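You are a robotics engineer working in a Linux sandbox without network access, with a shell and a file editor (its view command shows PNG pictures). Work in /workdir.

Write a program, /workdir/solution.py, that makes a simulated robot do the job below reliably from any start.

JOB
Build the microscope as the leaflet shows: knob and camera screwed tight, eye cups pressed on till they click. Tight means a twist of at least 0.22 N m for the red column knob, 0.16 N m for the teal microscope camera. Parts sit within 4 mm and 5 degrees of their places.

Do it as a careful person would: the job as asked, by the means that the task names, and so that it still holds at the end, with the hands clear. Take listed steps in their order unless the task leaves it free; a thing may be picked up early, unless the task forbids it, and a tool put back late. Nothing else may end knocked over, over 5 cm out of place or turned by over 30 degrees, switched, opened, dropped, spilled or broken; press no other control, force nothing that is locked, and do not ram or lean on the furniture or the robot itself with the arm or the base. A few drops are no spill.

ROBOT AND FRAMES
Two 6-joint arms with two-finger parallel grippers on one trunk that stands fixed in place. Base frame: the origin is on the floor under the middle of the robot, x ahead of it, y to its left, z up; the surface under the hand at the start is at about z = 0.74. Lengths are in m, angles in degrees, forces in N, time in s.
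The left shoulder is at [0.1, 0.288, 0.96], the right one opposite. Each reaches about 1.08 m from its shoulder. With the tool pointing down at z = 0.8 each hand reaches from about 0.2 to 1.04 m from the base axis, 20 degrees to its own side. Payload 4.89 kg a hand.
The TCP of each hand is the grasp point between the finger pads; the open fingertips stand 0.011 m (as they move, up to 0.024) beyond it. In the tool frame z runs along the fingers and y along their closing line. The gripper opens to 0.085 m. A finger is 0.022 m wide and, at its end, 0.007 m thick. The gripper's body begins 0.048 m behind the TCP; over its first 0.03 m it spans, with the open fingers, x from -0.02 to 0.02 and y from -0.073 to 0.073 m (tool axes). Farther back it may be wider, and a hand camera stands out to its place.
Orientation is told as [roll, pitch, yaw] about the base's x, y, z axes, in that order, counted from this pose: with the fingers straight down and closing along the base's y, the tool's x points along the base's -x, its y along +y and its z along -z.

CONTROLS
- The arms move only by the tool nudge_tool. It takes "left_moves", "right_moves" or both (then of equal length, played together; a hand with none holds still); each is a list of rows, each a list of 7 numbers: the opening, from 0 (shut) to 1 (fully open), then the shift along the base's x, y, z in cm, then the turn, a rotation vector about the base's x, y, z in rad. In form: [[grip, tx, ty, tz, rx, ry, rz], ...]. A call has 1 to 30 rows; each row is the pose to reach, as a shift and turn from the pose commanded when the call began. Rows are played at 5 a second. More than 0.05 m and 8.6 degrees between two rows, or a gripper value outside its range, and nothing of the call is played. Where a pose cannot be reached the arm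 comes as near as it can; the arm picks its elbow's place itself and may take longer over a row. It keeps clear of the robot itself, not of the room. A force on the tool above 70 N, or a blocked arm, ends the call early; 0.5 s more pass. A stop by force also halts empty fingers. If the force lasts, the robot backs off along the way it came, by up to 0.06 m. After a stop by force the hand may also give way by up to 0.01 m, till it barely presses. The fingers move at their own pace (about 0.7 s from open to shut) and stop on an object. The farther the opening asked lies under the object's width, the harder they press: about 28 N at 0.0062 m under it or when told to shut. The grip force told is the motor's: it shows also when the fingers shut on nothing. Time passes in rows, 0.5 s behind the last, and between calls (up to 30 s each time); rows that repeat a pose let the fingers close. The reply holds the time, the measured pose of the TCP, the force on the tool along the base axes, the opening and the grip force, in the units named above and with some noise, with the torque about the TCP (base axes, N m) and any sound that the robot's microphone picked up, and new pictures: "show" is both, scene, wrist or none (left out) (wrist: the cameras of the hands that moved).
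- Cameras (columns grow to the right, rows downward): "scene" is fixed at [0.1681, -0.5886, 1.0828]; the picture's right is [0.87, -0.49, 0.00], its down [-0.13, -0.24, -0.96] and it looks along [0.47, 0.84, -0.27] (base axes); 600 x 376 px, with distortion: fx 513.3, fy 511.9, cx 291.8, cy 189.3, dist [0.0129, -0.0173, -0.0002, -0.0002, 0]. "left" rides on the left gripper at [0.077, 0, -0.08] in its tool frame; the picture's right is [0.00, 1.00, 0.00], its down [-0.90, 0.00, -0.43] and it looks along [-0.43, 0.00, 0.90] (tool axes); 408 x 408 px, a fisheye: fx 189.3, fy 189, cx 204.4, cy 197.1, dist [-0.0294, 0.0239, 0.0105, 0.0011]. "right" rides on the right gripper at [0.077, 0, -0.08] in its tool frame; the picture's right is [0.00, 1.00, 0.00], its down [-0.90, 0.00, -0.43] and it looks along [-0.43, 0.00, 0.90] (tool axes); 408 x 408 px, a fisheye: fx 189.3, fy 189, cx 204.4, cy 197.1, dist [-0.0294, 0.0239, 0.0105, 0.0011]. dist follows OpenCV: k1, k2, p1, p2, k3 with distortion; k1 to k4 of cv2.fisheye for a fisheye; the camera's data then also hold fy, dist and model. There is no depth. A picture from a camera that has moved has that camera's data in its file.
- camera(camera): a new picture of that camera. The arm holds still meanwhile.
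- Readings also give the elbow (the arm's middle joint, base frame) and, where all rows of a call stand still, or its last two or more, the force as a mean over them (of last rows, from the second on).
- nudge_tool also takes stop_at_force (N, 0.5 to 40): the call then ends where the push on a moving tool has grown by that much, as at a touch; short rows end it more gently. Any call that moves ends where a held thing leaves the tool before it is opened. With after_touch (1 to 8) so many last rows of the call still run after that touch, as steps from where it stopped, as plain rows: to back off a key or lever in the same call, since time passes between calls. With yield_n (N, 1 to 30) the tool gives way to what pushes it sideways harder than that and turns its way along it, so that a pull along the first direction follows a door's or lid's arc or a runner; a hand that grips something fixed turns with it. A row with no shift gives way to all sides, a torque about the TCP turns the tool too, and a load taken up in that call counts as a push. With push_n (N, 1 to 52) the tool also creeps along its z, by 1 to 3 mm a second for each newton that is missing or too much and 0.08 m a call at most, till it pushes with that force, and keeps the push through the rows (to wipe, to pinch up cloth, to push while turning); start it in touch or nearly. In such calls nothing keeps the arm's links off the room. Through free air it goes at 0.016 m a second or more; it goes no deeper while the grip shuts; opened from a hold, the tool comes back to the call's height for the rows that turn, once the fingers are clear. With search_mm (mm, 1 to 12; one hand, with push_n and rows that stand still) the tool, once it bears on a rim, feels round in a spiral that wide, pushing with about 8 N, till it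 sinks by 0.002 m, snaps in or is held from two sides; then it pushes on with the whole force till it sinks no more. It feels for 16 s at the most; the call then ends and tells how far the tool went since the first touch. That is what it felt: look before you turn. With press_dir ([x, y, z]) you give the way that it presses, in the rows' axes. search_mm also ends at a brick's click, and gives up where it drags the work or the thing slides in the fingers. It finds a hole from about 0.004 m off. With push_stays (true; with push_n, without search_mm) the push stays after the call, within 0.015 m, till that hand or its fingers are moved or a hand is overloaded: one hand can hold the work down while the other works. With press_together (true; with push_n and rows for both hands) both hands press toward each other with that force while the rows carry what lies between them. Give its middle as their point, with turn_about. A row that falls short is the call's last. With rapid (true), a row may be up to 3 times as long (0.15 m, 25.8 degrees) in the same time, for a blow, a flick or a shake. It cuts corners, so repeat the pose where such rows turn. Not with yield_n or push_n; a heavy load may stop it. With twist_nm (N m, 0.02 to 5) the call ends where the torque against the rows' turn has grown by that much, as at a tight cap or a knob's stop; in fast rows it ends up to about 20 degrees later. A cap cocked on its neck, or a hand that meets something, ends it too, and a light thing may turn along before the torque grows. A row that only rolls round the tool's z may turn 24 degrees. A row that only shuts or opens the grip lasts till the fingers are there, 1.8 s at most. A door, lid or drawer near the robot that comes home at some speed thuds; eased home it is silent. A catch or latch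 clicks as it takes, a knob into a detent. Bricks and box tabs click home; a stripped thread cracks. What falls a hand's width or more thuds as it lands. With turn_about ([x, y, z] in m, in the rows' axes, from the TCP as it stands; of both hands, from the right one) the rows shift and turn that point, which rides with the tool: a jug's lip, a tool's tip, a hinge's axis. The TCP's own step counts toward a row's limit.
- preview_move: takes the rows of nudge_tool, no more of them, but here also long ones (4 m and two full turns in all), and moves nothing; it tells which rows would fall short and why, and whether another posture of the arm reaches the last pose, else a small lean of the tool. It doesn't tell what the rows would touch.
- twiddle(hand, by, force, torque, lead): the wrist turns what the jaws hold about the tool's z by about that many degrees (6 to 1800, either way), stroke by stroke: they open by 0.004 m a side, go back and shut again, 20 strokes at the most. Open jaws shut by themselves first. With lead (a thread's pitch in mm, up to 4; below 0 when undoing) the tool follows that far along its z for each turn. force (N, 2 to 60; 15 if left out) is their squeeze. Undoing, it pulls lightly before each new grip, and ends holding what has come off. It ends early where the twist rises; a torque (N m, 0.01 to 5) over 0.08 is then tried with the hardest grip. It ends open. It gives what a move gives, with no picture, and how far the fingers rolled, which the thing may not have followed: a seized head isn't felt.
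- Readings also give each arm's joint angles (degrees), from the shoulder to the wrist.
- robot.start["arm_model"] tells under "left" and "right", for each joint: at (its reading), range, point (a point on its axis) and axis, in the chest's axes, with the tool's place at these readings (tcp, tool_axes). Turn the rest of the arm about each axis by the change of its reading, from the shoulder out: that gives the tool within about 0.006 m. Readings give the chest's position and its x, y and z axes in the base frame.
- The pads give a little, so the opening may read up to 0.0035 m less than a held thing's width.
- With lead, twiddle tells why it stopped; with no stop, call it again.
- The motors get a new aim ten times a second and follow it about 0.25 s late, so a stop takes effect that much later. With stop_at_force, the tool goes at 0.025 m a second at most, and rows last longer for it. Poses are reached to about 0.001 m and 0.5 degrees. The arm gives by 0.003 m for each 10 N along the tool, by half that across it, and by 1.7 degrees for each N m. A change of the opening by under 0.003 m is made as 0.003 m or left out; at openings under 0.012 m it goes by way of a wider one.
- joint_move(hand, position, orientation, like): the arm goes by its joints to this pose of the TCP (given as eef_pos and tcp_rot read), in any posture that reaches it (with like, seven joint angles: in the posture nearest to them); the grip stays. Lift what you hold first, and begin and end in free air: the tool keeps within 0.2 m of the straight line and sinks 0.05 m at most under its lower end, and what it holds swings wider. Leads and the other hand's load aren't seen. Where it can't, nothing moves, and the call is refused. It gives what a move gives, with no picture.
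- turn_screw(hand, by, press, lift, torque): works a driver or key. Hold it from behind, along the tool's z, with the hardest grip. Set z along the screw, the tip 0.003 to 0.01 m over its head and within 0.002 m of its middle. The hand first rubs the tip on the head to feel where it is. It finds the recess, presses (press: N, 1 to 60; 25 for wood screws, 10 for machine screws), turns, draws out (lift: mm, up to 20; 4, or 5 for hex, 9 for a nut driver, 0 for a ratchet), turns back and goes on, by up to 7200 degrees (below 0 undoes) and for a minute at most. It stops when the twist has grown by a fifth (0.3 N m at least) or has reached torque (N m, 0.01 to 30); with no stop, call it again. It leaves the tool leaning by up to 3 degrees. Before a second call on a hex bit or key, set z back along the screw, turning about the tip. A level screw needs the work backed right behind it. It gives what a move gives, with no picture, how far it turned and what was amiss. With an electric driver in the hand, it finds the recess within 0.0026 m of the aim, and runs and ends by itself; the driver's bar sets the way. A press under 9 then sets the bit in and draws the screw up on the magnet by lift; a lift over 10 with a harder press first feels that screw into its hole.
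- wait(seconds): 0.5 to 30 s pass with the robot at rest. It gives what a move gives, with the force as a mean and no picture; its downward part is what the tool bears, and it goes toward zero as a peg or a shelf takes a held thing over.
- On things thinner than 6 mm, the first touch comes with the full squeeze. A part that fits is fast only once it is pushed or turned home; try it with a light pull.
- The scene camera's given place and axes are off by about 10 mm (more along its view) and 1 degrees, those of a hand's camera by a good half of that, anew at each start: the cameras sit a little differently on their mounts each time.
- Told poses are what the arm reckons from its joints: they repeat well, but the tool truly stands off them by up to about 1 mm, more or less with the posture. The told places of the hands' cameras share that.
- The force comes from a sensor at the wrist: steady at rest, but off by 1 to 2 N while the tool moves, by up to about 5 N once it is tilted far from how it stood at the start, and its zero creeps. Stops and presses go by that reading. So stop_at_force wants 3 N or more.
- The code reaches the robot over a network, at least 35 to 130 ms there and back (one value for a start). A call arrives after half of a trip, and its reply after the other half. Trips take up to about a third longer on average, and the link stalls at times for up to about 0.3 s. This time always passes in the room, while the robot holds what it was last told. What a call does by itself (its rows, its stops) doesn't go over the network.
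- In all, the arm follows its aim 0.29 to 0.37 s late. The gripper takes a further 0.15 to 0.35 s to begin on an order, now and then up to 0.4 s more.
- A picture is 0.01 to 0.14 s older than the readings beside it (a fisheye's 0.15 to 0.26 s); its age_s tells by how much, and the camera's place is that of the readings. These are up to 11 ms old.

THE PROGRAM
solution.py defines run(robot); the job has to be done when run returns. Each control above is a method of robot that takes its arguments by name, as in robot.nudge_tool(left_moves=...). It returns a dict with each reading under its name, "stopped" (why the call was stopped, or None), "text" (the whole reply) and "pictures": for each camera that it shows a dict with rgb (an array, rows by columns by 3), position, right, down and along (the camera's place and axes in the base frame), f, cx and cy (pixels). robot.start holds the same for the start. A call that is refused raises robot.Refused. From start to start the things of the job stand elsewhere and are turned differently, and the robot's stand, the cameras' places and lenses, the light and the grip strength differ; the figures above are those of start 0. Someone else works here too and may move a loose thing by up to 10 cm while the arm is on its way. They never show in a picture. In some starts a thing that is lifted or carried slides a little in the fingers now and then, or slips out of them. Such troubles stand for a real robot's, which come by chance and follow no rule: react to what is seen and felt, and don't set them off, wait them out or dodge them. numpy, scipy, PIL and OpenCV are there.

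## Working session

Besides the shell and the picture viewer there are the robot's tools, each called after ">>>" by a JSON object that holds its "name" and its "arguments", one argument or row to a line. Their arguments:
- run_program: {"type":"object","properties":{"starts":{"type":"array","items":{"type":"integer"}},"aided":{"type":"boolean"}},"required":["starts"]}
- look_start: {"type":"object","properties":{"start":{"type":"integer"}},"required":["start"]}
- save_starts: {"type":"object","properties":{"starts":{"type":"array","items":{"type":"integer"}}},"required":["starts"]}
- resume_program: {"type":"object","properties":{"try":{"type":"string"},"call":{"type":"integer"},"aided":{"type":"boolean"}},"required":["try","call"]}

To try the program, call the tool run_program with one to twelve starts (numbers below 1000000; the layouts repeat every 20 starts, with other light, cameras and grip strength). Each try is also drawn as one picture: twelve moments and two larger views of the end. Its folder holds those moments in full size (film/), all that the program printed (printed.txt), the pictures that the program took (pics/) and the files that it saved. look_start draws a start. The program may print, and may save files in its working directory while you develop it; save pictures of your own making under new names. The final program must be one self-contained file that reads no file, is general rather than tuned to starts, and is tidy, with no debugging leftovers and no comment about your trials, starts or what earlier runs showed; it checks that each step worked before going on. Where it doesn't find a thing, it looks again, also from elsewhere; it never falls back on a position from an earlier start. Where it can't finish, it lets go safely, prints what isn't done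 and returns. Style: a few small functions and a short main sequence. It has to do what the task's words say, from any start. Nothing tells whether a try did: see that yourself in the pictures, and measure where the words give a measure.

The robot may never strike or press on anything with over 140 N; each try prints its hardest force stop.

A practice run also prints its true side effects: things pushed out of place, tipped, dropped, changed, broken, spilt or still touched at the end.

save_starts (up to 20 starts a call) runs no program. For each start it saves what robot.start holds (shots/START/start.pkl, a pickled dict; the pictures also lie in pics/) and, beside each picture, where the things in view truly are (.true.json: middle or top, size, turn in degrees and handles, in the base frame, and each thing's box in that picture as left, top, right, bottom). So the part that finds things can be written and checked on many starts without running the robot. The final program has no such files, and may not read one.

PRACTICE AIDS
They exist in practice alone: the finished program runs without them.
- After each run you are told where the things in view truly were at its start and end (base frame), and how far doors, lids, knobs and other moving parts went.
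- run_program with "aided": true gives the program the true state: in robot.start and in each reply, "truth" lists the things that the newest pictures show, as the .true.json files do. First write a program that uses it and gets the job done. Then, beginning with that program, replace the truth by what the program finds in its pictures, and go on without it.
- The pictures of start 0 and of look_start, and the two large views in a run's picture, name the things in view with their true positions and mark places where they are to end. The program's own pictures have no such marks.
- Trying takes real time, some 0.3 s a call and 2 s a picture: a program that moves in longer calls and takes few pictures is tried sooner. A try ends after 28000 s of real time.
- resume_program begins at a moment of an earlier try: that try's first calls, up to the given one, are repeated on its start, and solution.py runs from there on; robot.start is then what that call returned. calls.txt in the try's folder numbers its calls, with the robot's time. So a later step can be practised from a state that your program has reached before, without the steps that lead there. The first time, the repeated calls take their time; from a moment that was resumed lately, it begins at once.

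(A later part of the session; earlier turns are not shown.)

```bash
cd /workdir && cat src/m3_arm.py src/m4_world.py
```

```text
# ---------------------------------------------------------------- the arms

# The arm's links are taken to be this much thicker than they are.
SLEEVE = 13
LOST = "left the tool"


def tip_length(opening):
    """How far the fingertips stand beyond the TCP."""
    return np.sqrt(57.5 ** 2 - (opening / 2 - 5.5) ** 2) - 33


def balls(start, end, radius, count):
    return np.append(start, radius) + np.arange(count)[:, None] / max(1, count - 1) * np.append(np.subtract(end, start), 0)


@functools.lru_cache(200)
def hand_balls(opening):
    """Balls (x, y, z, radius) that fill the gripper and its camera, in the tool frame."""
    y, tip = opening / 2, tip_length(opening)
    half = [balls((-8, y + 3.5, tip - 3.5), (8, y + 3.5, tip - 3.5), 3.5, 4),
            balls((20, 0, -95), (20, 8, -95), 15, 1), balls((0, 22, -90), (0, 22, -115), 20, 2)]
    for x in (-1, 1):
        half += [balls((5 * x, y + 7, tip - 12), (5 * x, y + 7, tip - 40), 7, 5),
                 balls((9 * x, y + 24, tip - 45), (9 * x, 58, -75), 11, 4),
                 balls((9 * x, y + 9, tip - 46), (9 * x, 14, -70), 9, 4),
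                 balls((9 * x, 8, -59), (9 * x, 44, -84), 11, 3)]
    half += [balls((-44, 8, -94), (-44, 8, -108), 13, 2)]
    middle = [balls((45, 0, -102), (85, 0, -98), 20, 4), balls((0, 0, -120), (0, 0, -150), 39, 2)]
    return np.vstack(half + [np.vstack(half) * [1, -1, 1, 1]] + middle)


def hand_at(pose, opening):
    hand = hand_balls(opening)
    return np.column_stack([apply(pose, hand[:, :3]), hand[:, 3]])


class Arm:
    """One arm with its camera. Its posture is (azimuth, reach, height, pitch, swing, roll)."""

    def __init__(self, robot, name):
        self.robot, self.name, self.reply = robot, name, robot.start
        self.side = 1 if name == "left" else -1
        self.shoulder = np.array([60.0, 420 * self.side, 960])
        self.mount, self.opening = np.zeros(6), 85.0
        self.load = self.hold = self.grasp = self.source = None

    def read(self, key):
        return np.array(self.reply[f"{self.name}_{key}"])

    @property
    def pose(self):
        pose = shift(*1000 * self.read("eef_pos"))
        pose[:3, :3] = Rotation.from_euler("xyz", self.read("tcp_rot"), degrees=True).as_matrix()
        return pose @ DOWN

    @property
    def width(self):
        return 1000 * self.read("gripper_width")

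    def posture(self, pose):
        x, y, z = pose[:3, 3] - 242 * pose[:3, 2] - self.shoulder
        ahead = np.sqrt(max(x * x + y * y - 134 ** 2, 1))
        azimuth = np.degrees(np.arctan2(y, x) + self.side * np.arctan2(134, ahead))
        m = turn("z", -azimuth) @ pose @ DOWN
        pitch, swing, roll = np.arctan2(m[0, 2], m[2, 2]), -np.arcsin(m[1, 2]), np.arctan2(m[1, 0], m[1, 1])
        return np.r_[azimuth, ahead - 100 * np.cos(pitch), z + 100 * np.sin(pitch), np.degrees([pitch, swing, roll])]

    def links(self, posture):
        """The poses of the shoulder, the wrist's first joint, its middle and the tool."""
        azimuth, reach, height, pitch, swing, roll = posture
        shoulder = shift(*self.shoulder) @ turn("z", azimuth)
        wrist = shoulder @ shift(reach, 0, height) @ turn("y", pitch)
        middle = wrist @ shift(100, -134 * self.side) @ turn("x", swing)
        return shoulder, wrist, middle, middle @ turn("z", roll) @ DOWN @ shift(z=242)

    def pose_of(self, posture):
        return self.links(posture)[-1]

    @staticmethod
    def reaches(posture):
        _, reach, height, pitch, swing, roll = posture
        return (190 < np.hypot(reach, height) < 808 and reach > 110 and -95 < pitch < 50
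                and abs(swing) < 65 and abs(roll) < 168)

    def arm_balls(self, posture):
        shoulder, wrist, middle, _ = self.links(posture)
        span = np.hypot(*posture[1:3])
        rise = np.arctan2(posture[2], posture[1]) + np.arccos(min(1, (425 ** 2 + span ** 2 - 392 ** 2) / (850 * span)))
        elbow, inward = 425 * np.array([np.cos(rise), 0, np.sin(rise)]), np.array([0, -self.side, 0])
        return np.vstack([balls(*apply(shoulder, np.array([138 * inward, elbow + 138 * inward])), 60 + SLEEVE, 8),
                          balls(apply(shoulder, elbow), wrist[:3, 3], 48 + SLEEVE, 10),
                          balls(*apply(wrist, np.outer([-10, 134], inward)), 48 + SLEEVE, 5),
                          balls(*apply(middle, np.array([[-100, 0, 0], [-50, 0, 0]])), 45 + SLEEVE, 2),
                          balls(*apply(middle, np.array([[0, 0, 20], [0, 0, -60]])), 43 + SLEEVE, 4)])

    def body(self, pose, opening):
        """Balls that fill the arm and its hand at a pose."""
        return np.vstack([self.arm_balls(self.posture(pose)), hand_at(pose, opening)])

    def look(self):
        return View(self, self.robot.camera(camera=self.name)["pictures"][self.name])

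    def has_load(self):
        """Whether the fingers' opening and a picture both show the load in the hand."""
        if self.width < self.grasp.width - 5:
            return False
        load = Thing(self.load.name, self.pose @ self.hold)
        log("has load", locate(Thing(load.name, load.pose), [self.look()], [], (2, 1, 3, 0, 0, 0), (4, 2.5, 1.5), self.pose))  #D
        return locate(load, [self.look()], [], (2, 1, 3, 0, 0, 0), (4, 2.5, 1.5), self.pose).share > 0.35

    def send(self, steps, **options):
        """Play shifts and turns from the present pose; tell why the arm stopped, if it did."""
        rows = [[self.opening / 85, *(step[:3] / 10), *np.radians(step[3:])] for step in steps]
        self.reply = self.robot.nudge_tool(**{f"{self.name}_moves": np.array(rows).tolist()}, **options)
        if self.reply["stopped"] and not options: log("STOPPED", heard(self), self.width)  #D
        if "thud" in self.reply["text"] or "crack" in self.reply["text"] or "leant" in self.reply["text"]: log("HEARD", heard(self), self.posture(self.pose))  #D
        if self.load and (self.width < 2 or LOST in self.reply["text"]) and not self.has_load():
            part, self.load = self.load, None
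            part.pose, part.missing = shift(*(self.pose @ self.hold)[:2, 3], TABLE), True
            raise Trouble(f"the {part.name} slipped out of the hand")
        return self.reply["stopped"]

    def play(self, poses, **options):
        """Go through poses that lie a row apart, till something stops the arm. A light grip may seem lost, and hold."""
        while poses:
            stopped = self.send([difference(self.pose, pose) for pose in poses[:30]], **options)
            if stopped and LOST not in self.reply["text"]:
                return stopped
            ways = [norm(difference(self.pose, pose) * [1, 1, 1, 6, 6, 6]) for pose in poses[:30]]
            poses = poses[np.argmin(ways) if stopped else 30:]
        return None

    def sweep(self, postures):
        """Poses a row apart along a line through postures."""
        poses = [self.pose_of(postures[0])]
        for start, end in zip(postures, postures[1:]):
            fine = [self.pose_of(posture) for posture in np.linspace(start, end, 7)]
            steps = np.array([difference(a, b) for a, b in zip(fine, fine[1:])])
            count = int(6 * max(norm(steps[:, :3], axis=1).max() / 42, norm(steps[:, 3:], axis=1).max() / 7.5)) + 1
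            poses += [self.pose_of(posture) for posture in np.linspace(start, end, count + 1)[1:]]
        return poses[1:]


# ---------------------------------------------------------------- the room, and ways through it

def box(low, high):
    low, high = np.array(low, float), np.array(high, float)
    return [Prism(rect(*(high - low)[:2], 0, *(high + low)[:2] / 2), low[2], high[2], "")]


class World:
    """The arms, the room and the things that have been found."""

    def __init__(self, robot):
        self.robot, self.arms = robot, [Arm(robot, "left"), Arm(robot, "right")]
        self.views = [View(arm, robot.start["pictures"][arm.name]) for arm in self.arms]
        self.things, self.built, self.confirmed, self.tried = [], [], set(), []
        self.place_room(30)

    def place_room(self, doubt):
        """The bench stands in a corner; the side wall in front of it carries a cabinet."""
        self.bench = find_bench(self.views)
        walls = (box((-1500, -doubt, -900), (900, 300, 1500)) + box((700 - doubt, -1800, -900), (900, 0, 1500))
                 + box((-900, -175 - doubt, 290), (-335, 0, 630)))
        self.room = [Thing("bench", self.bench, box((0, -1500, -60), (700, 0, 0))), Thing("walls", self.bench, walls),
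                     Thing("stand", SAME, box((-60, -530, 700), (165, 530, 800)))]

    def other(self, arm):
        return self.arms[arm is self.arms[0]]

    def named(self, name):
        return [thing for thing in self.things if thing.name == name]

    def gap(self, balls, ignore=(), least=30.0):
        """The least distance between some balls and the things round them, up to a limit."""
        middle = balls[:, :3].mean(0)
        span = (norm(balls[:, :3] - middle, axis=1) + balls[:, 3]).max()
        for thing in self.room + self.things:
            if thing in ignore or norm(middle - thing.pose[:3, 3]) > span + thing.radius + least:
                continue
            near = balls[norm(balls[:, :3] - thing.pose[:3, 3], axis=1) < thing.radius + balls[:, 3] + least]
            if len(near):
                least = min(least, (distance(thing.shape, apply(inv(thing.pose), near[:, :3])) - near[:, 3]).min())
        return least

    def clearance(self, arm, poses):
        """How close the arm's links, and its hand with the load, come to anything at these poses."""
        bodies = [arm.body(pose, max(arm.width, arm.opening)) for pose in poses]
        if arm.load:
            bodies += [at_height(apply(pose @ arm.hold, arm.load.points[::2]), 1) for pose in poses]
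        bodies = np.vstack(bodies)
        return np.array([self.gap(bodies[which], [arm.load]) for which in (bodies[:, 3] > 45, bodies[:, 3] <= 45)])

    def crowding(self, arm, poses):
        """The least distance from the other arm at these poses."""
        theirs = self.other(arm).body(self.other(arm).pose, 85)
        mine = np.vstack([arm.body(pose, 85) for pose in poses])
        theirs, mine = theirs[theirs[:, 3] > 10], mine[mine[:, 3] > 10]
        return (norm(mine[:, None, :3] - theirs[:, :3], axis=2) - mine[:, None, 3] - theirs[:, 3]).min()

    def route(self, arm, goal):
        """Poses that lead clear of everything to the goal, or None."""
        ends = arm.posture(arm.pose), arm.posture(goal)
        margins, best = self.clearance(arm, [arm.pose, goal]) - 1, (0, None)
        lifts = [[raised(arm, end, z, reach) for end in ends]
                 for reach in (800, 550, 380) for z in (900, 970, 1040, 1110, 1180)] + [[]]
        for vias in lifts if arm.reaches(ends[1]) else ():
            poses = arm.sweep([ends[0], *vias, ends[1]])
            gaps = self.clearance(arm, poses)
            spare = (gaps.clip(None, 15) - margins.clip(None, [-4, 4])).min()
            if (spare > best[0] or (gaps > margins.clip(None, 15)).all()) and self.crowding(arm, poses[::-2]) > 20:
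                best = spare + 1, poses
                if (gaps > margins.clip(None, 15)).all():
                    break
        return best[1]

    def go(self, arm, goal):
        poses = self.route(arm, goal)
        if not poses:
            self.park(self.other(arm))
            poses = self.route(arm, goal)
        if not poses:
            raise Trouble(f"the {arm.name} arm has no free way")
        stopped = arm.play(poses + [goal] * 2)
        if stopped or norm(difference(arm.pose, goal)) > 8:
            raise Trouble(f"the {arm.name} arm did not get there ({stopped})")

    def park(self, arm):
        """Fold an arm up, as far to its own side as the room allows."""
        for azimuth in range(30, -70, -10):
            goal = arm.pose_of([azimuth * arm.side, 270, 440, 0, 0, 0])
            if self.clearance(arm, [goal]).min() > 25 and (poses := self.route(arm, goal)):
                return norm(difference(arm.pose, goal)) < 10 or arm.play(poses)

    def inspect(self, view):
        """Mark the loose things that a picture does not show where they were."""
        for thing in set(self.things[2:]) - {*self.built, *self.confirmed, view.arm.load}:
            if norm(thing.pose[:3, 3] - view.pose[:3, 3]) < 420 and in_sight(view, thing, self.things) > 0.5:
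                trial = Thing(thing.name, thing.pose)
                share = locate(trial, [view], set(self.things) - {thing}, (2, 2, 0, 0, 0, 3), (3, 1.5)).share
                if share < 0.3 and not thing.missing: log("MISSING", thing.name, share); snap(self, view, "missing")  #D
                thing.missing |= share < 0.3


def raised(arm, posture, z, reach):
    """The posture with the tool at least that high and the arm stretched no farther than that."""
    height = min(posture[2] + max(0, z - arm.pose_of(posture)[2, 3]), 620)
    return np.r_[posture[0], min(posture[1], reach, np.sqrt(795 ** 2 - height ** 2)), height, posture[3:]]


# ---------------------------------------------------------------- looking round

LEANS = [(0, -22, 0), (65, 8, -12), (140, 0, 15), (35, 20, 0), (-50, -8, 18), (-120, 10, -15)]
CLOSE_LEANS = [(0, -10, 0), (90, 0, 10), (160, 0, 0), (-90, 0, -10)]
SEARCH_ORDER = ["base", "heat pad", "focus arm", "ring light", "zoom body", "head", "board holder", "knob", "camera",
                "jaw", "jaw", "long spacer", "eyepiece", "eyepiece", "short spacer", "adapter", "eye cup", "eye cup"]


def glance(world, arm, spot, lean):
    """A picture from about that spot, with the hand leant by (roll, pitch, swing); None if there is no way."""
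    azimuth = arm.posture(shift(*spot) @ DOWN)[0]
    attitude = turn("z", azimuth) @ turn("y", lean[1]) @ turn("x", lean[2]) @ turn("z", lean[0]) @ DOWN
    middle = apply(world.bench, np.array([100, -520, 0]))
    pulls = [(middle - spot) * [1, 1, 0], (arm.shoulder - spot) * [1, 1, 0]]
    shifts = [a * pulls[0] + b * pulls[1] for a in np.linspace(0, 1, 11) for b in np.linspace(0, 0.4, 11)]
    for goal in (shift(*(spot + pull)) @ attitude for pull in sorted(shifts, key=norm)):
        if arm.reaches(arm.posture(goal)) and (world.clearance(arm, [goal]) > [10, 20]).all():
            with contextlib.suppress(Trouble):
                world.go(arm, goal)
                return arm.look()
            break
    return None


def tour(world):
    """Pictures of the whole bench, taken with both hands."""
    spots, views = apply(world.bench, np.c_[[130, 340] * 6, np.linspace(-150, -850, 12), [260] * 12]), []
    for arm, share in zip(world.arms[::-1], (spots[6:], spots[5::-1])):
        world.park(world.other(arm))
        views += filter(None, (glance(world, arm, spot, lean) for spot, lean in zip(share, LEANS)))
    return views


def circle(world, place, radius):
    """Pictures from all round a place."""
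    arm = min(world.arms, key=lambda arm: norm(arm.shoulder - place) - 150 * (arm is world.builder))
    spots = place + radius * np.array([[0, 1, 0], [-1, 0, 0], [0, -1, 0], [1, 0, 0]])
    return list(filter(None, (glance(world, arm, spot, lean) for spot, lean in zip(spots, CLOSE_LEANS))))


def above(thing):
    return apply(thing.pose, thing.points.mean(0)) * [1, 1, 0] + [0, 0, TABLE + 230]


def search(world, thing, views, place, half):
    """The best match for a thing, however it may lie, on the patch of the bench round a place; and the thing there."""
    built = world.built if thing in world.built else []
    others = [other for other in world.things if other not in (thing, *built) and not other.missing]
    chart = Chart(views, world.bench, place, half + thing.radius)
    results = [chart.find(thing.name, others, rest) for rest in ([SAME] if built else rests(thing.name))]
    match, pose = max(results, key=lambda result: result[0])
    log("again", thing.name, np.array([r[0] for r in results]), pose[:3, 3], slant(pose), difference(thing.pose, pose)); [snap(world, v, "again") for v in views[-4:]]  #D
    return match, Thing(thing.name, pose)


def find_again(world, thing):
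    """Look for a thing round its last place, farther round, and then all over the bench."""
    group, least = (world.built, 0.15) if thing in world.built else ([thing], 0.27)
    place, views = above(thing), []
    for radius in (0, 120, 250, 900):
        views += circle(world, place, radius) if radius < 900 else tour(world)
        match, found = search(world, thing, views, place, 130 + radius)
        if 0.7 * least < match < 0.45 and norm(above(found) - place) + radius > 70:
            views += circle(world, above(found), 0)
            match, found = search(world, thing, views, place, 130 + radius)
        if match > least:
            move = found.pose @ inv(thing.pose)
            for each in group:
                each.pose = move @ each.pose
            for view in views:
                turn_by_hole(view, thing)
                world.inspect(view)
            return True
    return False


def survey(world):
    """Look the bench over with both hands, calibrate their cameras and find all the things."""
    unknown = box((0, -1500, 0), (700, 0, 205)) + box((470, -1500, 0), (700, 0, 320))
    world.room.append(Thing("unknown", world.bench, unknown))
    world.views += tour(world)
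    for arm in world.arms:
        calibrate(arm, [view for view in world.views if view.arm is arm])
    world.place_room(0)
    chart = Chart(world.views, world.bench, world.bench[:3, 3], 1100)
    for name in ("leaflet", "power supply"):
        world.things.append(Thing(name, next(chart.guesses(front_probes(name)))[1]))
    for name in SEARCH_ORDER:
        match, pose = chart.find(name, world.things)
        log("found", name, match, pose)  #D
        world.things.append(Thing(name, pose))
        world.things[-1].missing = match < 0.24
    world.built = world.named("base")
    world.builder = min(world.arms, key=lambda arm: norm(arm.shoulder - world.built[0].pose[:3, 3]))
    world.views += circle(world, apply(world.built[0].pose, np.array([0, -20, 250])), 0)
    match = adjust(world.builder, world.views, world.things[2:], world.things[2:])
    log("adjust", match.share, world.builder.mount)  #D
    adjust(world.other(world.builder), world.views, [], world.things[2:])
```

```bash
cd /workdir && cat src/m5_plan.py
```

```text
# ---------------------------------------------------------------- choosing grasps

TILTS = (0, 10, -10, 20, -20, 30, -30, 40, -40, 50, -50)
BACK, ROUGH, LIFT = 85, 10, shift(z=40)

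# Where the pads go (x, y and their lowest z), the turns of the closing line from the part's y, the width, a handicap,
# the hand's tilts, and how much wider it opens. A rough grip only serves to move a part on the bench.
Grip = namedtuple("Grip", "x y low yaws width cost tilts ajar", defaults=(0, TILTS, 12))
GRIPS = {
    "heat pad": [Grip(x, 0, 1.5, [0], 50, abs(x) / 20) for x in (0, -20, 20)],
    "board holder": [Grip(0, 0, 2, [0], 50), Grip(0, 0, 4, [90], 39.3, 4, ajar=6)],
    "jaw": [Grip(0, 0, 14, [90], 16), Grip(0, 0, 14.5, [0], 40, 0.5), Grip(0, 0, 2, [0], 40, ROUGH, ())],
    "long spacer": [Grip(0, 0, 20, [0], 36)],
    "short spacer": [Grip(0, 0, 5, [0], 36)],
    "ring light": [Grip(0, y, 1.5, [90, 270], 28.2, abs(y - 18) / 10) for y in (10, 18, 26)]
    + [Grip(0, 63, 8, [90, 270], 40, 3), Grip(0, 63, 11.5, [0, 180], 40, 4)],
    "focus arm": [Grip(0, 56, 26, [90, 270], 44), Grip(0, 26, 22, [90, 270], 72.6, 1),
                  Grip(0, 45, 24, [0, 180], 73.8, 4)],
    "knob": [Grip(0, 0, 3, [0], 33.6)],
    "zoom body": [Grip(0, 0, 50, [0], 56), Grip(0, 0, 44, [90], 69.5, 1)],
    "head": [Grip(0, 22, 7, [90, 270], 56), Grip(0, 23.3, 32, range(0, 360, 30), 30, 3),
             Grip(0, 7.2, 4, [0, 180], 64, ROUGH, ())],
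    "eyepiece": [Grip(0, 0, 23, [0], 30)],
    "eye cup": [Grip(0, 0, 4, [0], 33.8)],
    "adapter": [Grip(0, 0, 23, [0], 30.3)],
    "camera": [Grip(0, 0, 23, [0], 37.8)],
}
Grasp = namedtuple("Grasp", "cost tool tilt width ajar")
Hold = namedtuple("Hold", "cost arm grasp pose")
Plan = namedtuple("Plan", "cost arm grasp part source target ferry")
NO_PLAN = Plan(np.inf, *[None] * 6)


def cheapest(*options):
    return min(options, key=lambda option: option[0])


@functools.cache
def grasps(name, fallen):
    """The tool's poses in a part's frame. A fallen part may be taken from any side."""
    found = []
    for grip in GRIPS[name]:
        tip, ajar = tip_length(grip.width), min(85, grip.width + grip.ajar)
        for tilt, yaw in itertools.product(grip.tilts, grip.yaws):
            height = grip.low + 11 * abs(np.sin(np.radians(tilt))) + 6 * np.cos(np.radians(tilt))
            tool = shift(grip.x, grip.y, height) @ turn("z", yaw) @ turn("y", tilt) @ DOWN @ shift(z=6 - tip)
            found.append(Grasp(grip.cost + abs(tilt) / 10, tool, tilt, grip.width, ajar))
        for tilt, yaw, depth in itertools.product(range(-165, 181, 15) if fallen else (), grip.yaws, (7, 0)):
            tool = shift(grip.x, grip.y, grip.low + 6) @ turn("z", yaw) @ turn("y", tilt) @ DOWN @ shift(z=depth - tip)
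            found.append(Grasp(ROUGH + grip.cost % ROUGH + 2 * (depth == 0), tool, tilt, grip.width, ajar))
    hands = [np.vstack([hand_at(grasp.tool @ shift(z=-z), grasp.ajar) for z in (0, 15, 35, 60)]) for grasp in found]
    return [grasp for grasp, hand in zip(found, hands) if (distance(SHAPES[name], hand[:, :3]) - hand[:, 3]).min() > 1.5]


def strain(arm, pose, grasp, lift):
    """How awkward it is to hold a part at a pose, lift it and draw back from it; infinite if out of reach."""
    tool = pose @ grasp.tool
    lean = 180 - slant(tool)
    postures = np.array([arm.posture(each) for each in (tool, lift @ tool, tool @ shift(z=-BACK))]) if lean < 82 else []
    if lean >= 82 or not all(map(arm.reaches, postures)):
        return np.inf
    stretch, roll = np.hypot(*postures[:, 1:3].T).max(), np.abs(postures[:, 5]).max()
    return max(0, stretch - 780) / 15 + (roll / 150) ** 2 + (grasp.cost >= ROUGH) * (lean / 40) ** 2


def tightness(world, arm, part, pose, grasp, lift):
    """How tight it is for the hand to come, grip and lift there; infinite if it would touch something."""
    tool = pose @ grasp.tool
    if world.gap(hand_at(tool, grasp.ajar), [part], 1) < 0.8:
        return np.inf
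    balls = np.vstack([arm.body(tool @ shift(z=-z), grasp.ajar) for z in (0, 15, 35, 60, BACK)]
                      + [arm.body(shift(*k * lift[:3, 3]) @ tool, grasp.width) for k in np.linspace(0, 1, 4)])
    bare = balls - np.outer(balls[:, 3] > 45, [0, 0, 0, SLEEVE])
    if world.gap(bare, [part], 1) < 0.8:
        return np.inf
    for each in balls, bare:
        each[each[:, 3] < 8, :3] += 8 * lift[:3, 3] / norm(lift[:3, 3])
    tries = sum(other is arm and norm(difference(tool, tried)) < 15 for other, tried in world.tried)
    if world.gap(bare, [part], 3) < 2.5:
        return np.inf
    return (10 - world.gap(balls, [part], 10)) ** 2 / 20 + tries * (tries - 1) / 2


def stance(world, arm, part, pose, grasp, lift):
    """The cost and the pose of the turn of a symmetric part that suits the arm best."""
    best = np.inf, None
    for cost, twin in sorted(((strain(arm, twin, grasp, lift), twin) for twin in twins(part.name, pose)), key=lambda o: o[0]):
        if cost < best[0] - 0.1:
            best = cheapest(best, (cost + askew(twin, grasp) + tightness(world, arm, part, twin, grasp, lift), twin))
    return best


def askew(pose, grasp):
    """A handicap for fingers that would not close level on a fallen part."""
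    return (slant(pose) > 45) * 20 * (pose @ grasp.tool)[2, 1] ** 2


def holds(world, part, pose, lift):
    """The ways for either arm to hold a part at a pose, best first."""
    found = []
    for arm, grasp in itertools.product(world.arms, grasps(part.name, slant(pose) > 45)):
        cost, twin = stance(world, arm, part, pose, grasp, lift)
        found.append(Hold(cost + grasp.cost + 2 * (arm is not world.builder), arm, grasp, twin))
    return sorted((hold for hold in found if hold.cost < np.inf), key=lambda hold: hold.cost)


def best_at(world, part, options, pose, limit=np.inf):
    """The best of some holds that serves at a pose on the bench too: the cost of both, the hold and that pose."""
    best = limit, None, None
    for hold in options:
        if hold.cost < best[0]:
            cost, twin = stance(world, hold.arm, part, pose, hold.grasp, LIFT)
            best = cheapest(best, (hold.cost + cost, hold, twin))
    return best


def free_spots(world, part, rest):
    """Poses on the bench with room round them for the part to lie that way, the roomiest first."""
    spots = []
    for x, y in itertools.product(range(70, 400, 30), range(-780, -100, 30)):
        for yaw in range(0, period_of(part.name, rest), 45):
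            pose = world.bench @ shift(x, y) @ turn("z", yaw) @ rest
            points = apply(pose, part.points[::3])
            gap = world.gap(at_height(points, 0), [part, world.room[0]], 60)
            if gap > 18 and apply(inv(world.bench), points)[:, 0].min() > 25:
                spots.append((norm(pose[:3, 3] - part.pose[:3, 3]) / 100 - min(gap, 30) - gap / 15, pose))
    return [pose for _, pose in sorted(spots, key=lambda spot: spot[0])]


def plan_ferry(world, part, pickings, fittings, best):
    """A way to stand a part up on a spot from where it can be fitted, if that is better than the best plan so far."""
    for count, spot in enumerate(free_spots(world, part, SAME) if pickings else ()):
        if best.cost < pickings[0].cost + fittings[0].cost + 2 + count / 25:
            break
        onward = best_at(world, part, fittings, spot, best.cost - pickings[0].cost - 2)[0] + 2
        cost, picking, target = best_at(world, part, pickings, spot, best.cost - onward) if onward < np.inf else [None] * 3
        if picking:
            best = Plan(cost + onward, picking.arm, picking.grasp, part, picking.pose, target, True)
    return best


def plan_turnover(world, part, pickings):
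    """A way to lay a fallen part on its side, such that it can be stood up from there."""
    sides = [rest for rest in rests(part.name) if abs(rest[2, 2]) < 0.5]
    spots = [free_spots(world, part, rest)[:60] for rest in sides]
    for spot in itertools.chain(*zip(*spots)):
        cost, picking, target = best_at(world, part, pickings, spot)
        raisings = holds(world, part, spot, LIFT) if picking else []
        if any(best_at(world, part, raisings, shift(*spot[:2, 3], TABLE) @ turn("z", yaw))[1] for yaw in (0, 90, 180, 270)):
            return Plan(cost + 100, picking.arm, picking.grasp, part, picking.pose, target, True)
    return NO_PLAN


def make_plan(world, part, seat, lift, upright):
    """The best way to bring a part to its seat, or else to a spot from where that can be done."""
    fittings = [hold for hold in holds(world, part, seat, shift(*lift * seat[:3, 2])) if not (upright and hold.grasp.tilt)]
    cost, fitting, source = best_at(world, part, fittings, part.pose)
    best = Plan(cost, fitting.arm, fitting.grasp, part, source, fitting.pose, False) if fitting else NO_PLAN
    if fittings and cost > fittings[0].cost + 3:
        pickings = holds(world, part, part.pose, LIFT)
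        best = plan_ferry(world, part, pickings, fittings, best)
        if pickings and not best.arm and slant(part.pose) > 45:
            best = plan_turnover(world, part, pickings)
    return best


def plan_clearing(world, part, seat, lift, upright):
    """A way to move aside a neighbour that keeps the hand from a part."""
    middle, loose = apply(part.pose, part.points.mean(0)), set(world.things[2:]) - {part, *world.built}
    for other in sorted(loose, key=lambda other: norm(other.pose[:3, 3] - middle))[:4]:
        pose, other.pose = other.pose, SAME
        helps = make_plan(world, part, seat, lift, upright).arm
        other.pose = pose
        pickings = holds(world, other, pose, LIFT) if helps else []
        for spot in free_spots(world, other, SAME) if pickings else ():
            cost, picking, target = best_at(world, other, pickings, spot) if norm(spot[:3, 3] - middle) > 200 else [None] * 3
            if picking:
                return Plan(cost, picking.arm, picking.grasp, other, picking.pose, target, True)
    return NO_PLAN
```

```bash
cd /workdir && cat src/m6_task.py src/m7_main.py
```

```text
# ---------------------------------------------------------------- taking and carrying parts

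def line(start, end, step):
    """Poses from one pose to another, no more than a step apart, with a rest at the end."""
    gap, origin = difference(start, end), start[:3, 3]
    count = int(max(norm(gap[:3]) / step, norm(gap[3:]) / 5)) + 1
    return [shift(*origin) @ motion(gap * min(1, k / count)) @ shift(*-origin) @ start for k in range(1, count + 2)]


def slide(arm, goal, step=20, **options):
    return arm.play(line(arm.pose, goal, step), **options)


def grip(arm, opening):
    arm.opening = opening
    arm.play([arm.pose] * 2)


def see_part(world, view, part):
    """Fit a part on the bench to a close view; mark it as missing if it matches badly, or better somewhere near."""
    others = [other for other in world.things if other is not part]
    match = locate(part, [view], others)
    part.missing = match.share < 0.36
    if slant(part.pose) < 1:
        chart = Chart([view], world.bench, part.pose[:3, 3], 60)
        rival = Thing(part.name, next(chart.guesses(probes_of(part.name, SAME), others, period_of(part.name, SAME)))[1])
        count = locate(rival, [view], others).count
        part.missing |= count > (2 if part in world.confirmed else 1.3) * match.count
        log("rival", count, match.count, difference(part.pose, rival.pose))  #D
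    return match


def take(world, plan):
    """Check a part and its neighbours from close by, and grip it."""
    arm, grasp, part = plan.arm, plan.grasp, plan.part
    part.pose, arm.opening, arm.grasp = plan.source, grasp.ajar, grasp
    world.go(arm, part.pose @ grasp.tool @ shift(z=-BACK))
    view = arm.look()
    match = see_part(world, view, part)
    log("before grasp", match.share, difference(plan.source, part.pose)); snap(world, view, "pre")  #D
    if part in world.confirmed and match.share < 0.36:
        part.pose, part.missing = plan.source, match.share < 0.2
    world.inspect(view)
    if any(thing.missing for thing in world.things) or turn_by_hole(view, part):
        raise Trouble("something is not as it was")
    tool = part.pose @ grasp.tool
    slide(arm, tool @ shift(z=20 - BACK))
    blocked = slide(arm, tool, stop_at_force=6)
    if not blocked:
        grip(arm, SQUEEZE.get(part.name, 0))
    log("gripped", blocked, arm.width, arm.read("grip_force"), feel(arm), difference(arm.pose, tool))  #D
    if blocked or abs(arm.width - grasp.width) > 3.8:
        grip(arm, grasp.ajar)
        slide(arm, tool @ shift(z=-BACK))
        part.missing = True
        raise Trouble(f"the hand did not get hold of the {part.name}")
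    arm.load, arm.hold, arm.source = part, inv(arm.pose) @ part.pose, part.pose


def see_hold(arm, view):
    """Find how the load sits in the hand: as it was gripped, unless a slid pose matches clearly better."""
    part, gripped = arm.load, arm.pose @ arm.hold
    slid = Thing(part.name, gripped)
    starts = [arm.pose @ shift(z=z) @ turn("y", tilt) @ arm.hold for z, tilt in ((0, 0), (6, 0), (0, 8), (0, -8))]
    loose = refit(slid, [view], [], starts, (3, 1, 5, 1, 6, 1), (6, 4, 3, 2, 1.5), arm.pose)
    firm = refit(part, [view], [], [gripped], (2, 1, 0, 0, 0, 0), (3, 2, 1.5), arm.pose)
    log("hold", firm.share, firm.count, difference(SAME, inv(arm.pose) @ part.pose @ inv(arm.hold))[:2], "loose", loose.share, loose.count, difference(SAME, inv(arm.pose) @ slid.pose @ inv(arm.hold)), arm.width, "SLID" * bool(loose.count > 1.3 * firm.count))  #D
    if loose.count > 1.3 * firm.count:
        part.pose = slid.pose
    arm.hold = inv(arm.pose) @ part.pose


def height(arm, seat):
    return (inv(seat) @ arm.pose @ arm.hold)[2, 3]


def lower(arm, seat, z, step, force):
    """Move the load along its seat's axis to a height, or till it bears; tell the height that it got to."""
    slide(arm, shift(*(z - height(arm, seat)) * seat[:3, 2]) @ arm.pose, step, stop_at_force=force)
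    log("lower", z, "at", difference(SAME, inv(seat) @ arm.pose @ arm.hold), feel(arm), heard(arm)[:30])  #D
    return height(arm, seat)


def release(arm, opening):
    part, arm.load = arm.load, None
    part.pose = arm.pose @ arm.hold
    grip(arm, opening)
    slide(arm, arm.pose @ shift(z=-BACK))


def set_down(world, arm, spot):
    """Put the load on the bench."""
    part = arm.load
    world.go(arm, LIFT @ spot @ inv(arm.hold))
    view = arm.look()
    see_hold(arm, view)
    snap(world, view, "carry")  #D
    slide(arm, shift(z=18) @ spot @ inv(arm.hold))
    slide(arm, shift(z=-8) @ spot @ inv(arm.hold), 2, stop_at_force=4)
    log("lowered", difference(spot, arm.pose @ arm.hold), feel(arm))  #D
    release(arm, arm.grasp.ajar)
    part.pose, view = spot, arm.look()
    match = see_part(world, view, part)
    log("set down", match.share, part.missing, difference(spot, part.pose)); snap(world, view, "down")  #D


# ---------------------------------------------------------------- fitting parts

# A part, the part that takes it, its seat in that one's frame, and how deep it goes in.
Step = namedtuple("Step", "part host seat depth")
STEPS = [Step("heat pad", "base", shift(0, -35, 18), 17), Step("board holder", "base", shift(0, -35, 26), 9),
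         *pair(lambda s: Step("jaw", "board holder", shift(28 * s), 12)),
         Step("long spacer", "base", shift(0, 75, 48), 140), Step("ring light", "base", shift(0, 12, 88), 100),
         Step("focus arm", "base", shift(0, 15, 116), 72), Step("short spacer", "base", shift(0, 75, 166), 22),
         Step("knob", "base", shift(0, 75, 188), 12), Step("zoom body", "focus arm", shift(0, -50, -15), 33),
         Step("head", "zoom body", shift(0, -5.3, 74.3), 10),
         *pair(lambda s: Step("eyepiece", "head", tube_mouth(s) @ shift(z=-20), 20)),
         *[Step("eye cup", "eyepiece", shift(z=43), 6)] * 2,
         Step("adapter", "head", shift(0, 23.3, 31.5), 20), Step("camera", "adapter", shift(z=37.3), 6)]
HOVER = 16

# The opening to hold a soft part with, so that it stays round.
SQUEEZE = {"eye cup": 31.5}

# The twist that counts as tight, the twist to stop at, the push to turn with, and how much deeper to grip for that.
# The adapter is loose in its tube: only a firm push, with the camera deep in the hand, keeps it from turning along.
Thread = namedtuple("Thread", "tight limit push sink")
THREADS = {"knob": Thread(0.27, 0.33, 3, 0), "camera": Thread(0.19, 0.21, 38, 30)}


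def aim(world, arm, host, seat, depth):
    """Bring the load over its seat, by what the camera shows of both; tell the seat's pose."""
    world.go(arm, host.pose @ seat @ shift(z=depth + HOVER) @ inv(arm.hold))
    view, base = arm.look(), world.built[0]
    before = host.pose  #D
    see_hold(arm, view)
    match = locate(base, [view], world.things, (2, 2, 0, 0, 0, 1), (3, 2, 1.5), riders=world.built)
    log("stack", match.share, difference(SAME, inv(before) @ host.pose)); snap(world, view, "hover")  #D
    if match.share < 0.2 and base not in world.confirmed:
        base.missing = True
        raise Trouble("the microscope is not where it was")
    if host is not base:
        match = locate(host, [view], world.things, (0.5, 0.5, 0, 0, 0, 0.5), (2, 1.5), host.pose)
        log("host", match.share, difference(SAME, inv(before) @ host.pose))  #D
    for z in depth + HOVER - 2, depth + 2:
        slide(arm, host.pose @ seat @ shift(z=z) @ inv(arm.hold), 6)
    return host.pose @ seat


def insert(arm, seat, depth):
    """Slide the load home, feeling round wherever it catches."""
    level = depth
    for _ in range(3):
        if level > 24:
            lower(arm, seat, level - 4, 1, 8)
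        if lower(arm, seat, -3, 1 if level < 24 else 3, 8) < 2.4:
            return True
        arm.play([arm.pose] * 3, push_n=8, search_mm=3, press_dir=(-seat[:3, 2]).tolist())
        level = height(arm, seat)
        log("search", difference(SAME, inv(seat) @ arm.pose @ arm.hold), feel(arm), heard(arm))  #D
    return level < np.clip(depth / 3, 4, 10)


def roll(arm, degrees, step, **options):
    """Turn the hand about its own axis, clockwise as seen from behind it."""
    angles = np.linspace(0, degrees, int(abs(degrees) / step) + 2)[1:]
    return arm.send([np.r_[0, 0, 0, arm.pose[:3, 2] * angle] for angle in angles], **options)


def regrip(arm, seat, sink):
    """Open the hand, turn it back by whole quarter turns and grip again, that much deeper than at first."""
    level, above = max(0.5, height(arm, seat)), (seat @ arm.grasp.tool)[:3, 3]
    grip(arm, 62)
    slide(arm, shift(*above + [0, 0, level] - arm.pose[:3, 3]) @ arm.pose)
    roll(arm, -90 * ((165 - arm.posture(arm.pose)[5]) // 90), 22)
    slide(arm, shift(*above + [0, 0, level - sink] - arm.pose[:3, 3]) @ arm.pose)
    grip(arm, 0)
    arm.hold = shift(z=-sink) @ inv(arm.grasp.tool)


def screw(arm, seat, thread):
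    """Run the load down its thread stroke by stroke, and tighten it."""
    lower(arm, seat, -1, 1, 4)
    push, stopped = 3, None
    for stroke in range(24):
        zero, room = arm.read("torque")[2], min(arm.posture(arm.pose)[5] + 160, 330)
        if stopped:
            stopped = roll(arm, 32, 2.5, push_n=push, twist_nm=thread.limit)
            twist = abs(arm.read("torque")[2] - zero)
            log("tighten", twist, height(arm, seat), arm.posture(arm.pose)[5], feel(arm), arm.width, heard(arm)[:60])  #D
            if (stopped or twist > thread.tight) and height(arm, seat) < 3:
                return True
            stopped = twist > 0.12
        else:
            stopped = roll(arm, room, 12, push_n=push, twist_nm=0.15)
            log("stroke", difference(SAME, inv(seat) @ arm.pose @ arm.hold)[:3], arm.posture(arm.pose)[5], feel(arm), arm.width, heard(arm)[:60])  #D
        push = thread.push if stroke else 3
        regrip(arm, seat, thread.sink if stroke else 0)
    return False


def square_up(world, arm, seat):
    """Turn the camera, with the adapter under it, till its socket lies as in the leaflet."""
    regrip(arm, seat, 0)
    view, socket = arm.look(), Thing("socket", arm.pose @ arm.hold)
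    snap(world, view, "socket")  #D
    match = refit(socket, [view], [], [socket.pose, socket.pose @ turn("z", 90)], (2, 2, 0, 0, 0, 0), (3, 2))
    log("socket", match.share, difference(world.built[0].pose, socket.pose))  #D
    roll(arm, difference(world.built[0].pose, socket.pose)[5] % 180, 8)


def press(arm, seat):
    """Press an eye cup on with a fingertip on either side of its rim, till it snaps."""
    start, axis, lean = arm.pose, seat[:3, 2], arm.pose[:3, 0] @ seat[:3, 2]
    touch = shift(*seat[:3, 3] + 15.8 * axis - start[:3, 3]) @ start @ shift(11 * np.sign(lean.round(1)), 0, -tip_length(26))
    arm.opening = 26
    slide(arm, touch @ shift(z=-30))
    slide(arm, shift(*6 * axis) @ touch)
    snapped = False
    for force in (20, 28, 35):
        slide(arm, shift(*-14 * axis) @ touch, 1.5, stop_at_force=force)
        log("press", force, (inv(seat) @ arm.pose)[:3, 3] - (inv(seat) @ touch)[:3, 3], feel(arm))  #D
        if snapped := "snap" in arm.reply["text"]:
            break
        slide(arm, shift(*3 * axis) @ touch)
    slide(arm, start)
    return snapped


def look_at_seat(world, views, part, seat):
    """The pose of a part on its seat, if the pictures show it there, though perhaps only loosely."""
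    start = seat @ turn("z", difference(SAME, inv(seat) @ part.pose)[5])
    trial, others = Thing(part.name, start), set(world.things) - {part}
    match = refit(trial, views, others, [start, start @ shift(z=6)], (1, 1, 3, 2, 2, 2), (4, 3, 2, 1.5), start)
    log("on seat", len(views), match.share, difference(SAME, inv(start) @ trial.pose))  #D
    return trial.pose if match.share > (0.36 if len(views) == 1 else 0.28) else None


def sits_right(world, views, part, seat):
    pose = look_at_seat(world, views, part, seat)
    return pose is not None and (inv(seat) @ pose)[2, 3] < 5 and slant(inv(seat) @ pose) < 4.5


def seat_views(world, step, seat):
    return circle(world, seat[:3, 3] + [0, 0, step.depth + 110], 0)


def fit_load(world, arm, step, seat):
    """Put the load that hovers over its seat home, let go of it and look whether it stays."""
    part = arm.load
    if part.name in THREADS:
        if not screw(arm, seat, THREADS[part.name]):
            release(arm, arm.grasp.ajar)
            raise Defeat(f"the {part.name} did not get tight")
        if part.name == "camera":
            square_up(world, arm, seat)
    elif not (lower(arm, seat, -1, 1, 6) < 3.5 if part.name == "eye cup" else insert(arm, seat, step.depth)):
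        lower(arm, seat, step.depth + HOVER, 4, 15)
        raise Trouble(f"the {part.name} did not go in")
    release(arm, arm.grasp.ajar)
    if part.name == "eye cup" and not press(arm, seat):
        log("NO SNAP")  #D
        print("An eye cup was pressed on, but not heard to click.")
    part.pose, views = shift(*seat[:3, 3] - part.pose[:3, 3]) @ part.pose, [arm.look()]
    snap(world, views[0], "post")  #D
    if not sits_right(world, views, part, seat) and not sits_right(world, views + seat_views(world, step, seat), part, seat):
        part.missing = True
        raise Trouble(f"the {part.name} does not sit right")
    before = part.pose  #D
    match = locate(part, views, world.things, (1, 1, 0.3, 0.5, 0.5, 1), (3, 2, 1.5), part.pose)
    log("released", match.share, difference(SAME, inv(before) @ part.pose))  #D
    world.built.append(part)
    world.inspect(views[0])


def host_of(world, step):
    hosts = [thing for thing in world.built if thing.name == step.host]
    host = hosts[sum(thing.name == step.part for thing in world.built) % len(hosts)]
    if FOLDS.get(host.name) == 2 and abs(difference(host.pose, world.built[0].pose)[5]) > 90:
        host.pose = host.pose @ turn("z", 180)
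    return host


def is_at(part, seat, depth):
    x, y, z = (inv(seat) @ part.pose)[:3, 3]
    return np.hypot(x, y) < 5 and -5 < z < depth + 4


def choose(world, step, seat):
    """The plan for a step; a part that is on its seat already comes first."""
    parts = [part for part in world.named(step.part) if part not in world.built]
    parts = [part for part in parts if is_at(part, seat, step.depth)] or parts
    for planner in make_plan, plan_clearing:
        plan = cheapest(*(planner(world, part, seat, step.depth + HOVER, part.name in THREADS) for part in parts))
        if plan.arm:
            log("plan", plan.cost, plan.arm.name, plan.part.name, difference(DOWN, plan.grasp.tool), plan.grasp.width, "FERRY" * plan.ferry, slant(plan.source), slant(plan.target))  #D
            return plan
    raise Defeat(f"the {step.part} is out of reach")


def carry_out(world, step, plan, host):
    """Fit a step's part, or bring a part to a better spot."""
    take(world, plan)
    if is_at(plan.part, plan.target, step.depth) and not plan.ferry:
        return fit_load(world, plan.arm, step, plan.target)
    slide(plan.arm, LIFT @ plan.arm.pose)
    if plan.ferry:
        return set_down(world, plan.arm, plan.target)
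    return fit_load(world, plan.arm, step, aim(world, plan.arm, host, inv(host.pose) @ plan.target, step.depth))


def tidy(world, step, seat):
    """Put back what a hand still holds, free the hands and find what is missing."""
    for arm in world.arms:
        if arm.load:
            set_down(world, arm, arm.source)
        elif arm.grasp and world.clearance(arm, [arm.pose])[1] < 2:
            grip(arm, arm.grasp.ajar)
            slide(arm, arm.pose @ shift(z=-BACK))
    while thing := next((thing for thing in world.things if thing.missing), None):
        thing.missing, wanted = False, thing.name == step.part
        world.confirmed.add(thing)
        near = wanted and norm((thing.pose - seat)[:2, 3]) < 60
        if near and (pose := look_at_seat(world, seat_views(world, step, seat), thing, seat)) is not None:
            thing.pose = pose
        elif not find_again(world, thing) and wanted:
            raise Defeat(f"the {thing.name} is not to be found")


def build(world, step):
    """Do one step of the leaflet, in several attempts if need be."""
    count, world.confirmed, world.tried = len(world.built), set(), []
    for _ in range(14):
        checkpoint(world, "==== " + step.part)  #D
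        try:
            tidy(world, step, host_of(world, step).pose @ step.seat)
            host = host_of(world, step)
            plan = choose(world, step, host.pose @ step.seat)
            world.tried += [(plan.arm, pose @ plan.grasp.tool) for pose in (plan.source, plan.target)]
            carry_out(world, step, plan, host)
        except Trouble as trouble:
            log("TROUBLE", trouble)  #D
            print(f"{step.part}: {trouble}")
        if len(world.built) > count:
            return
    raise Defeat(f"the {step.part} could not be fitted")


# ---------------------------------------------------------------- the job

def clear_off(world):
    """Put down what the hands hold, and draw them away."""
    for arm in world.arms:
        with contextlib.suppress(Trouble):
            if arm.load:
                set_down(world, arm, arm.source)
        with contextlib.suppress(Trouble):
            world.park(arm)


def run(robot):
    world = World(robot)
    try:
        survey(world)
        for step in STEPS:
            build(world, step)
        print("The microscope is built.")
    except (Defeat, Trouble, robot.Refused) as reason:
        print(f"Stopped, as {reason}. Not fitted:", ", ".join(step.part for step in STEPS[max(0, len(world.built) - 1):]))
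    clear_off(world)
```

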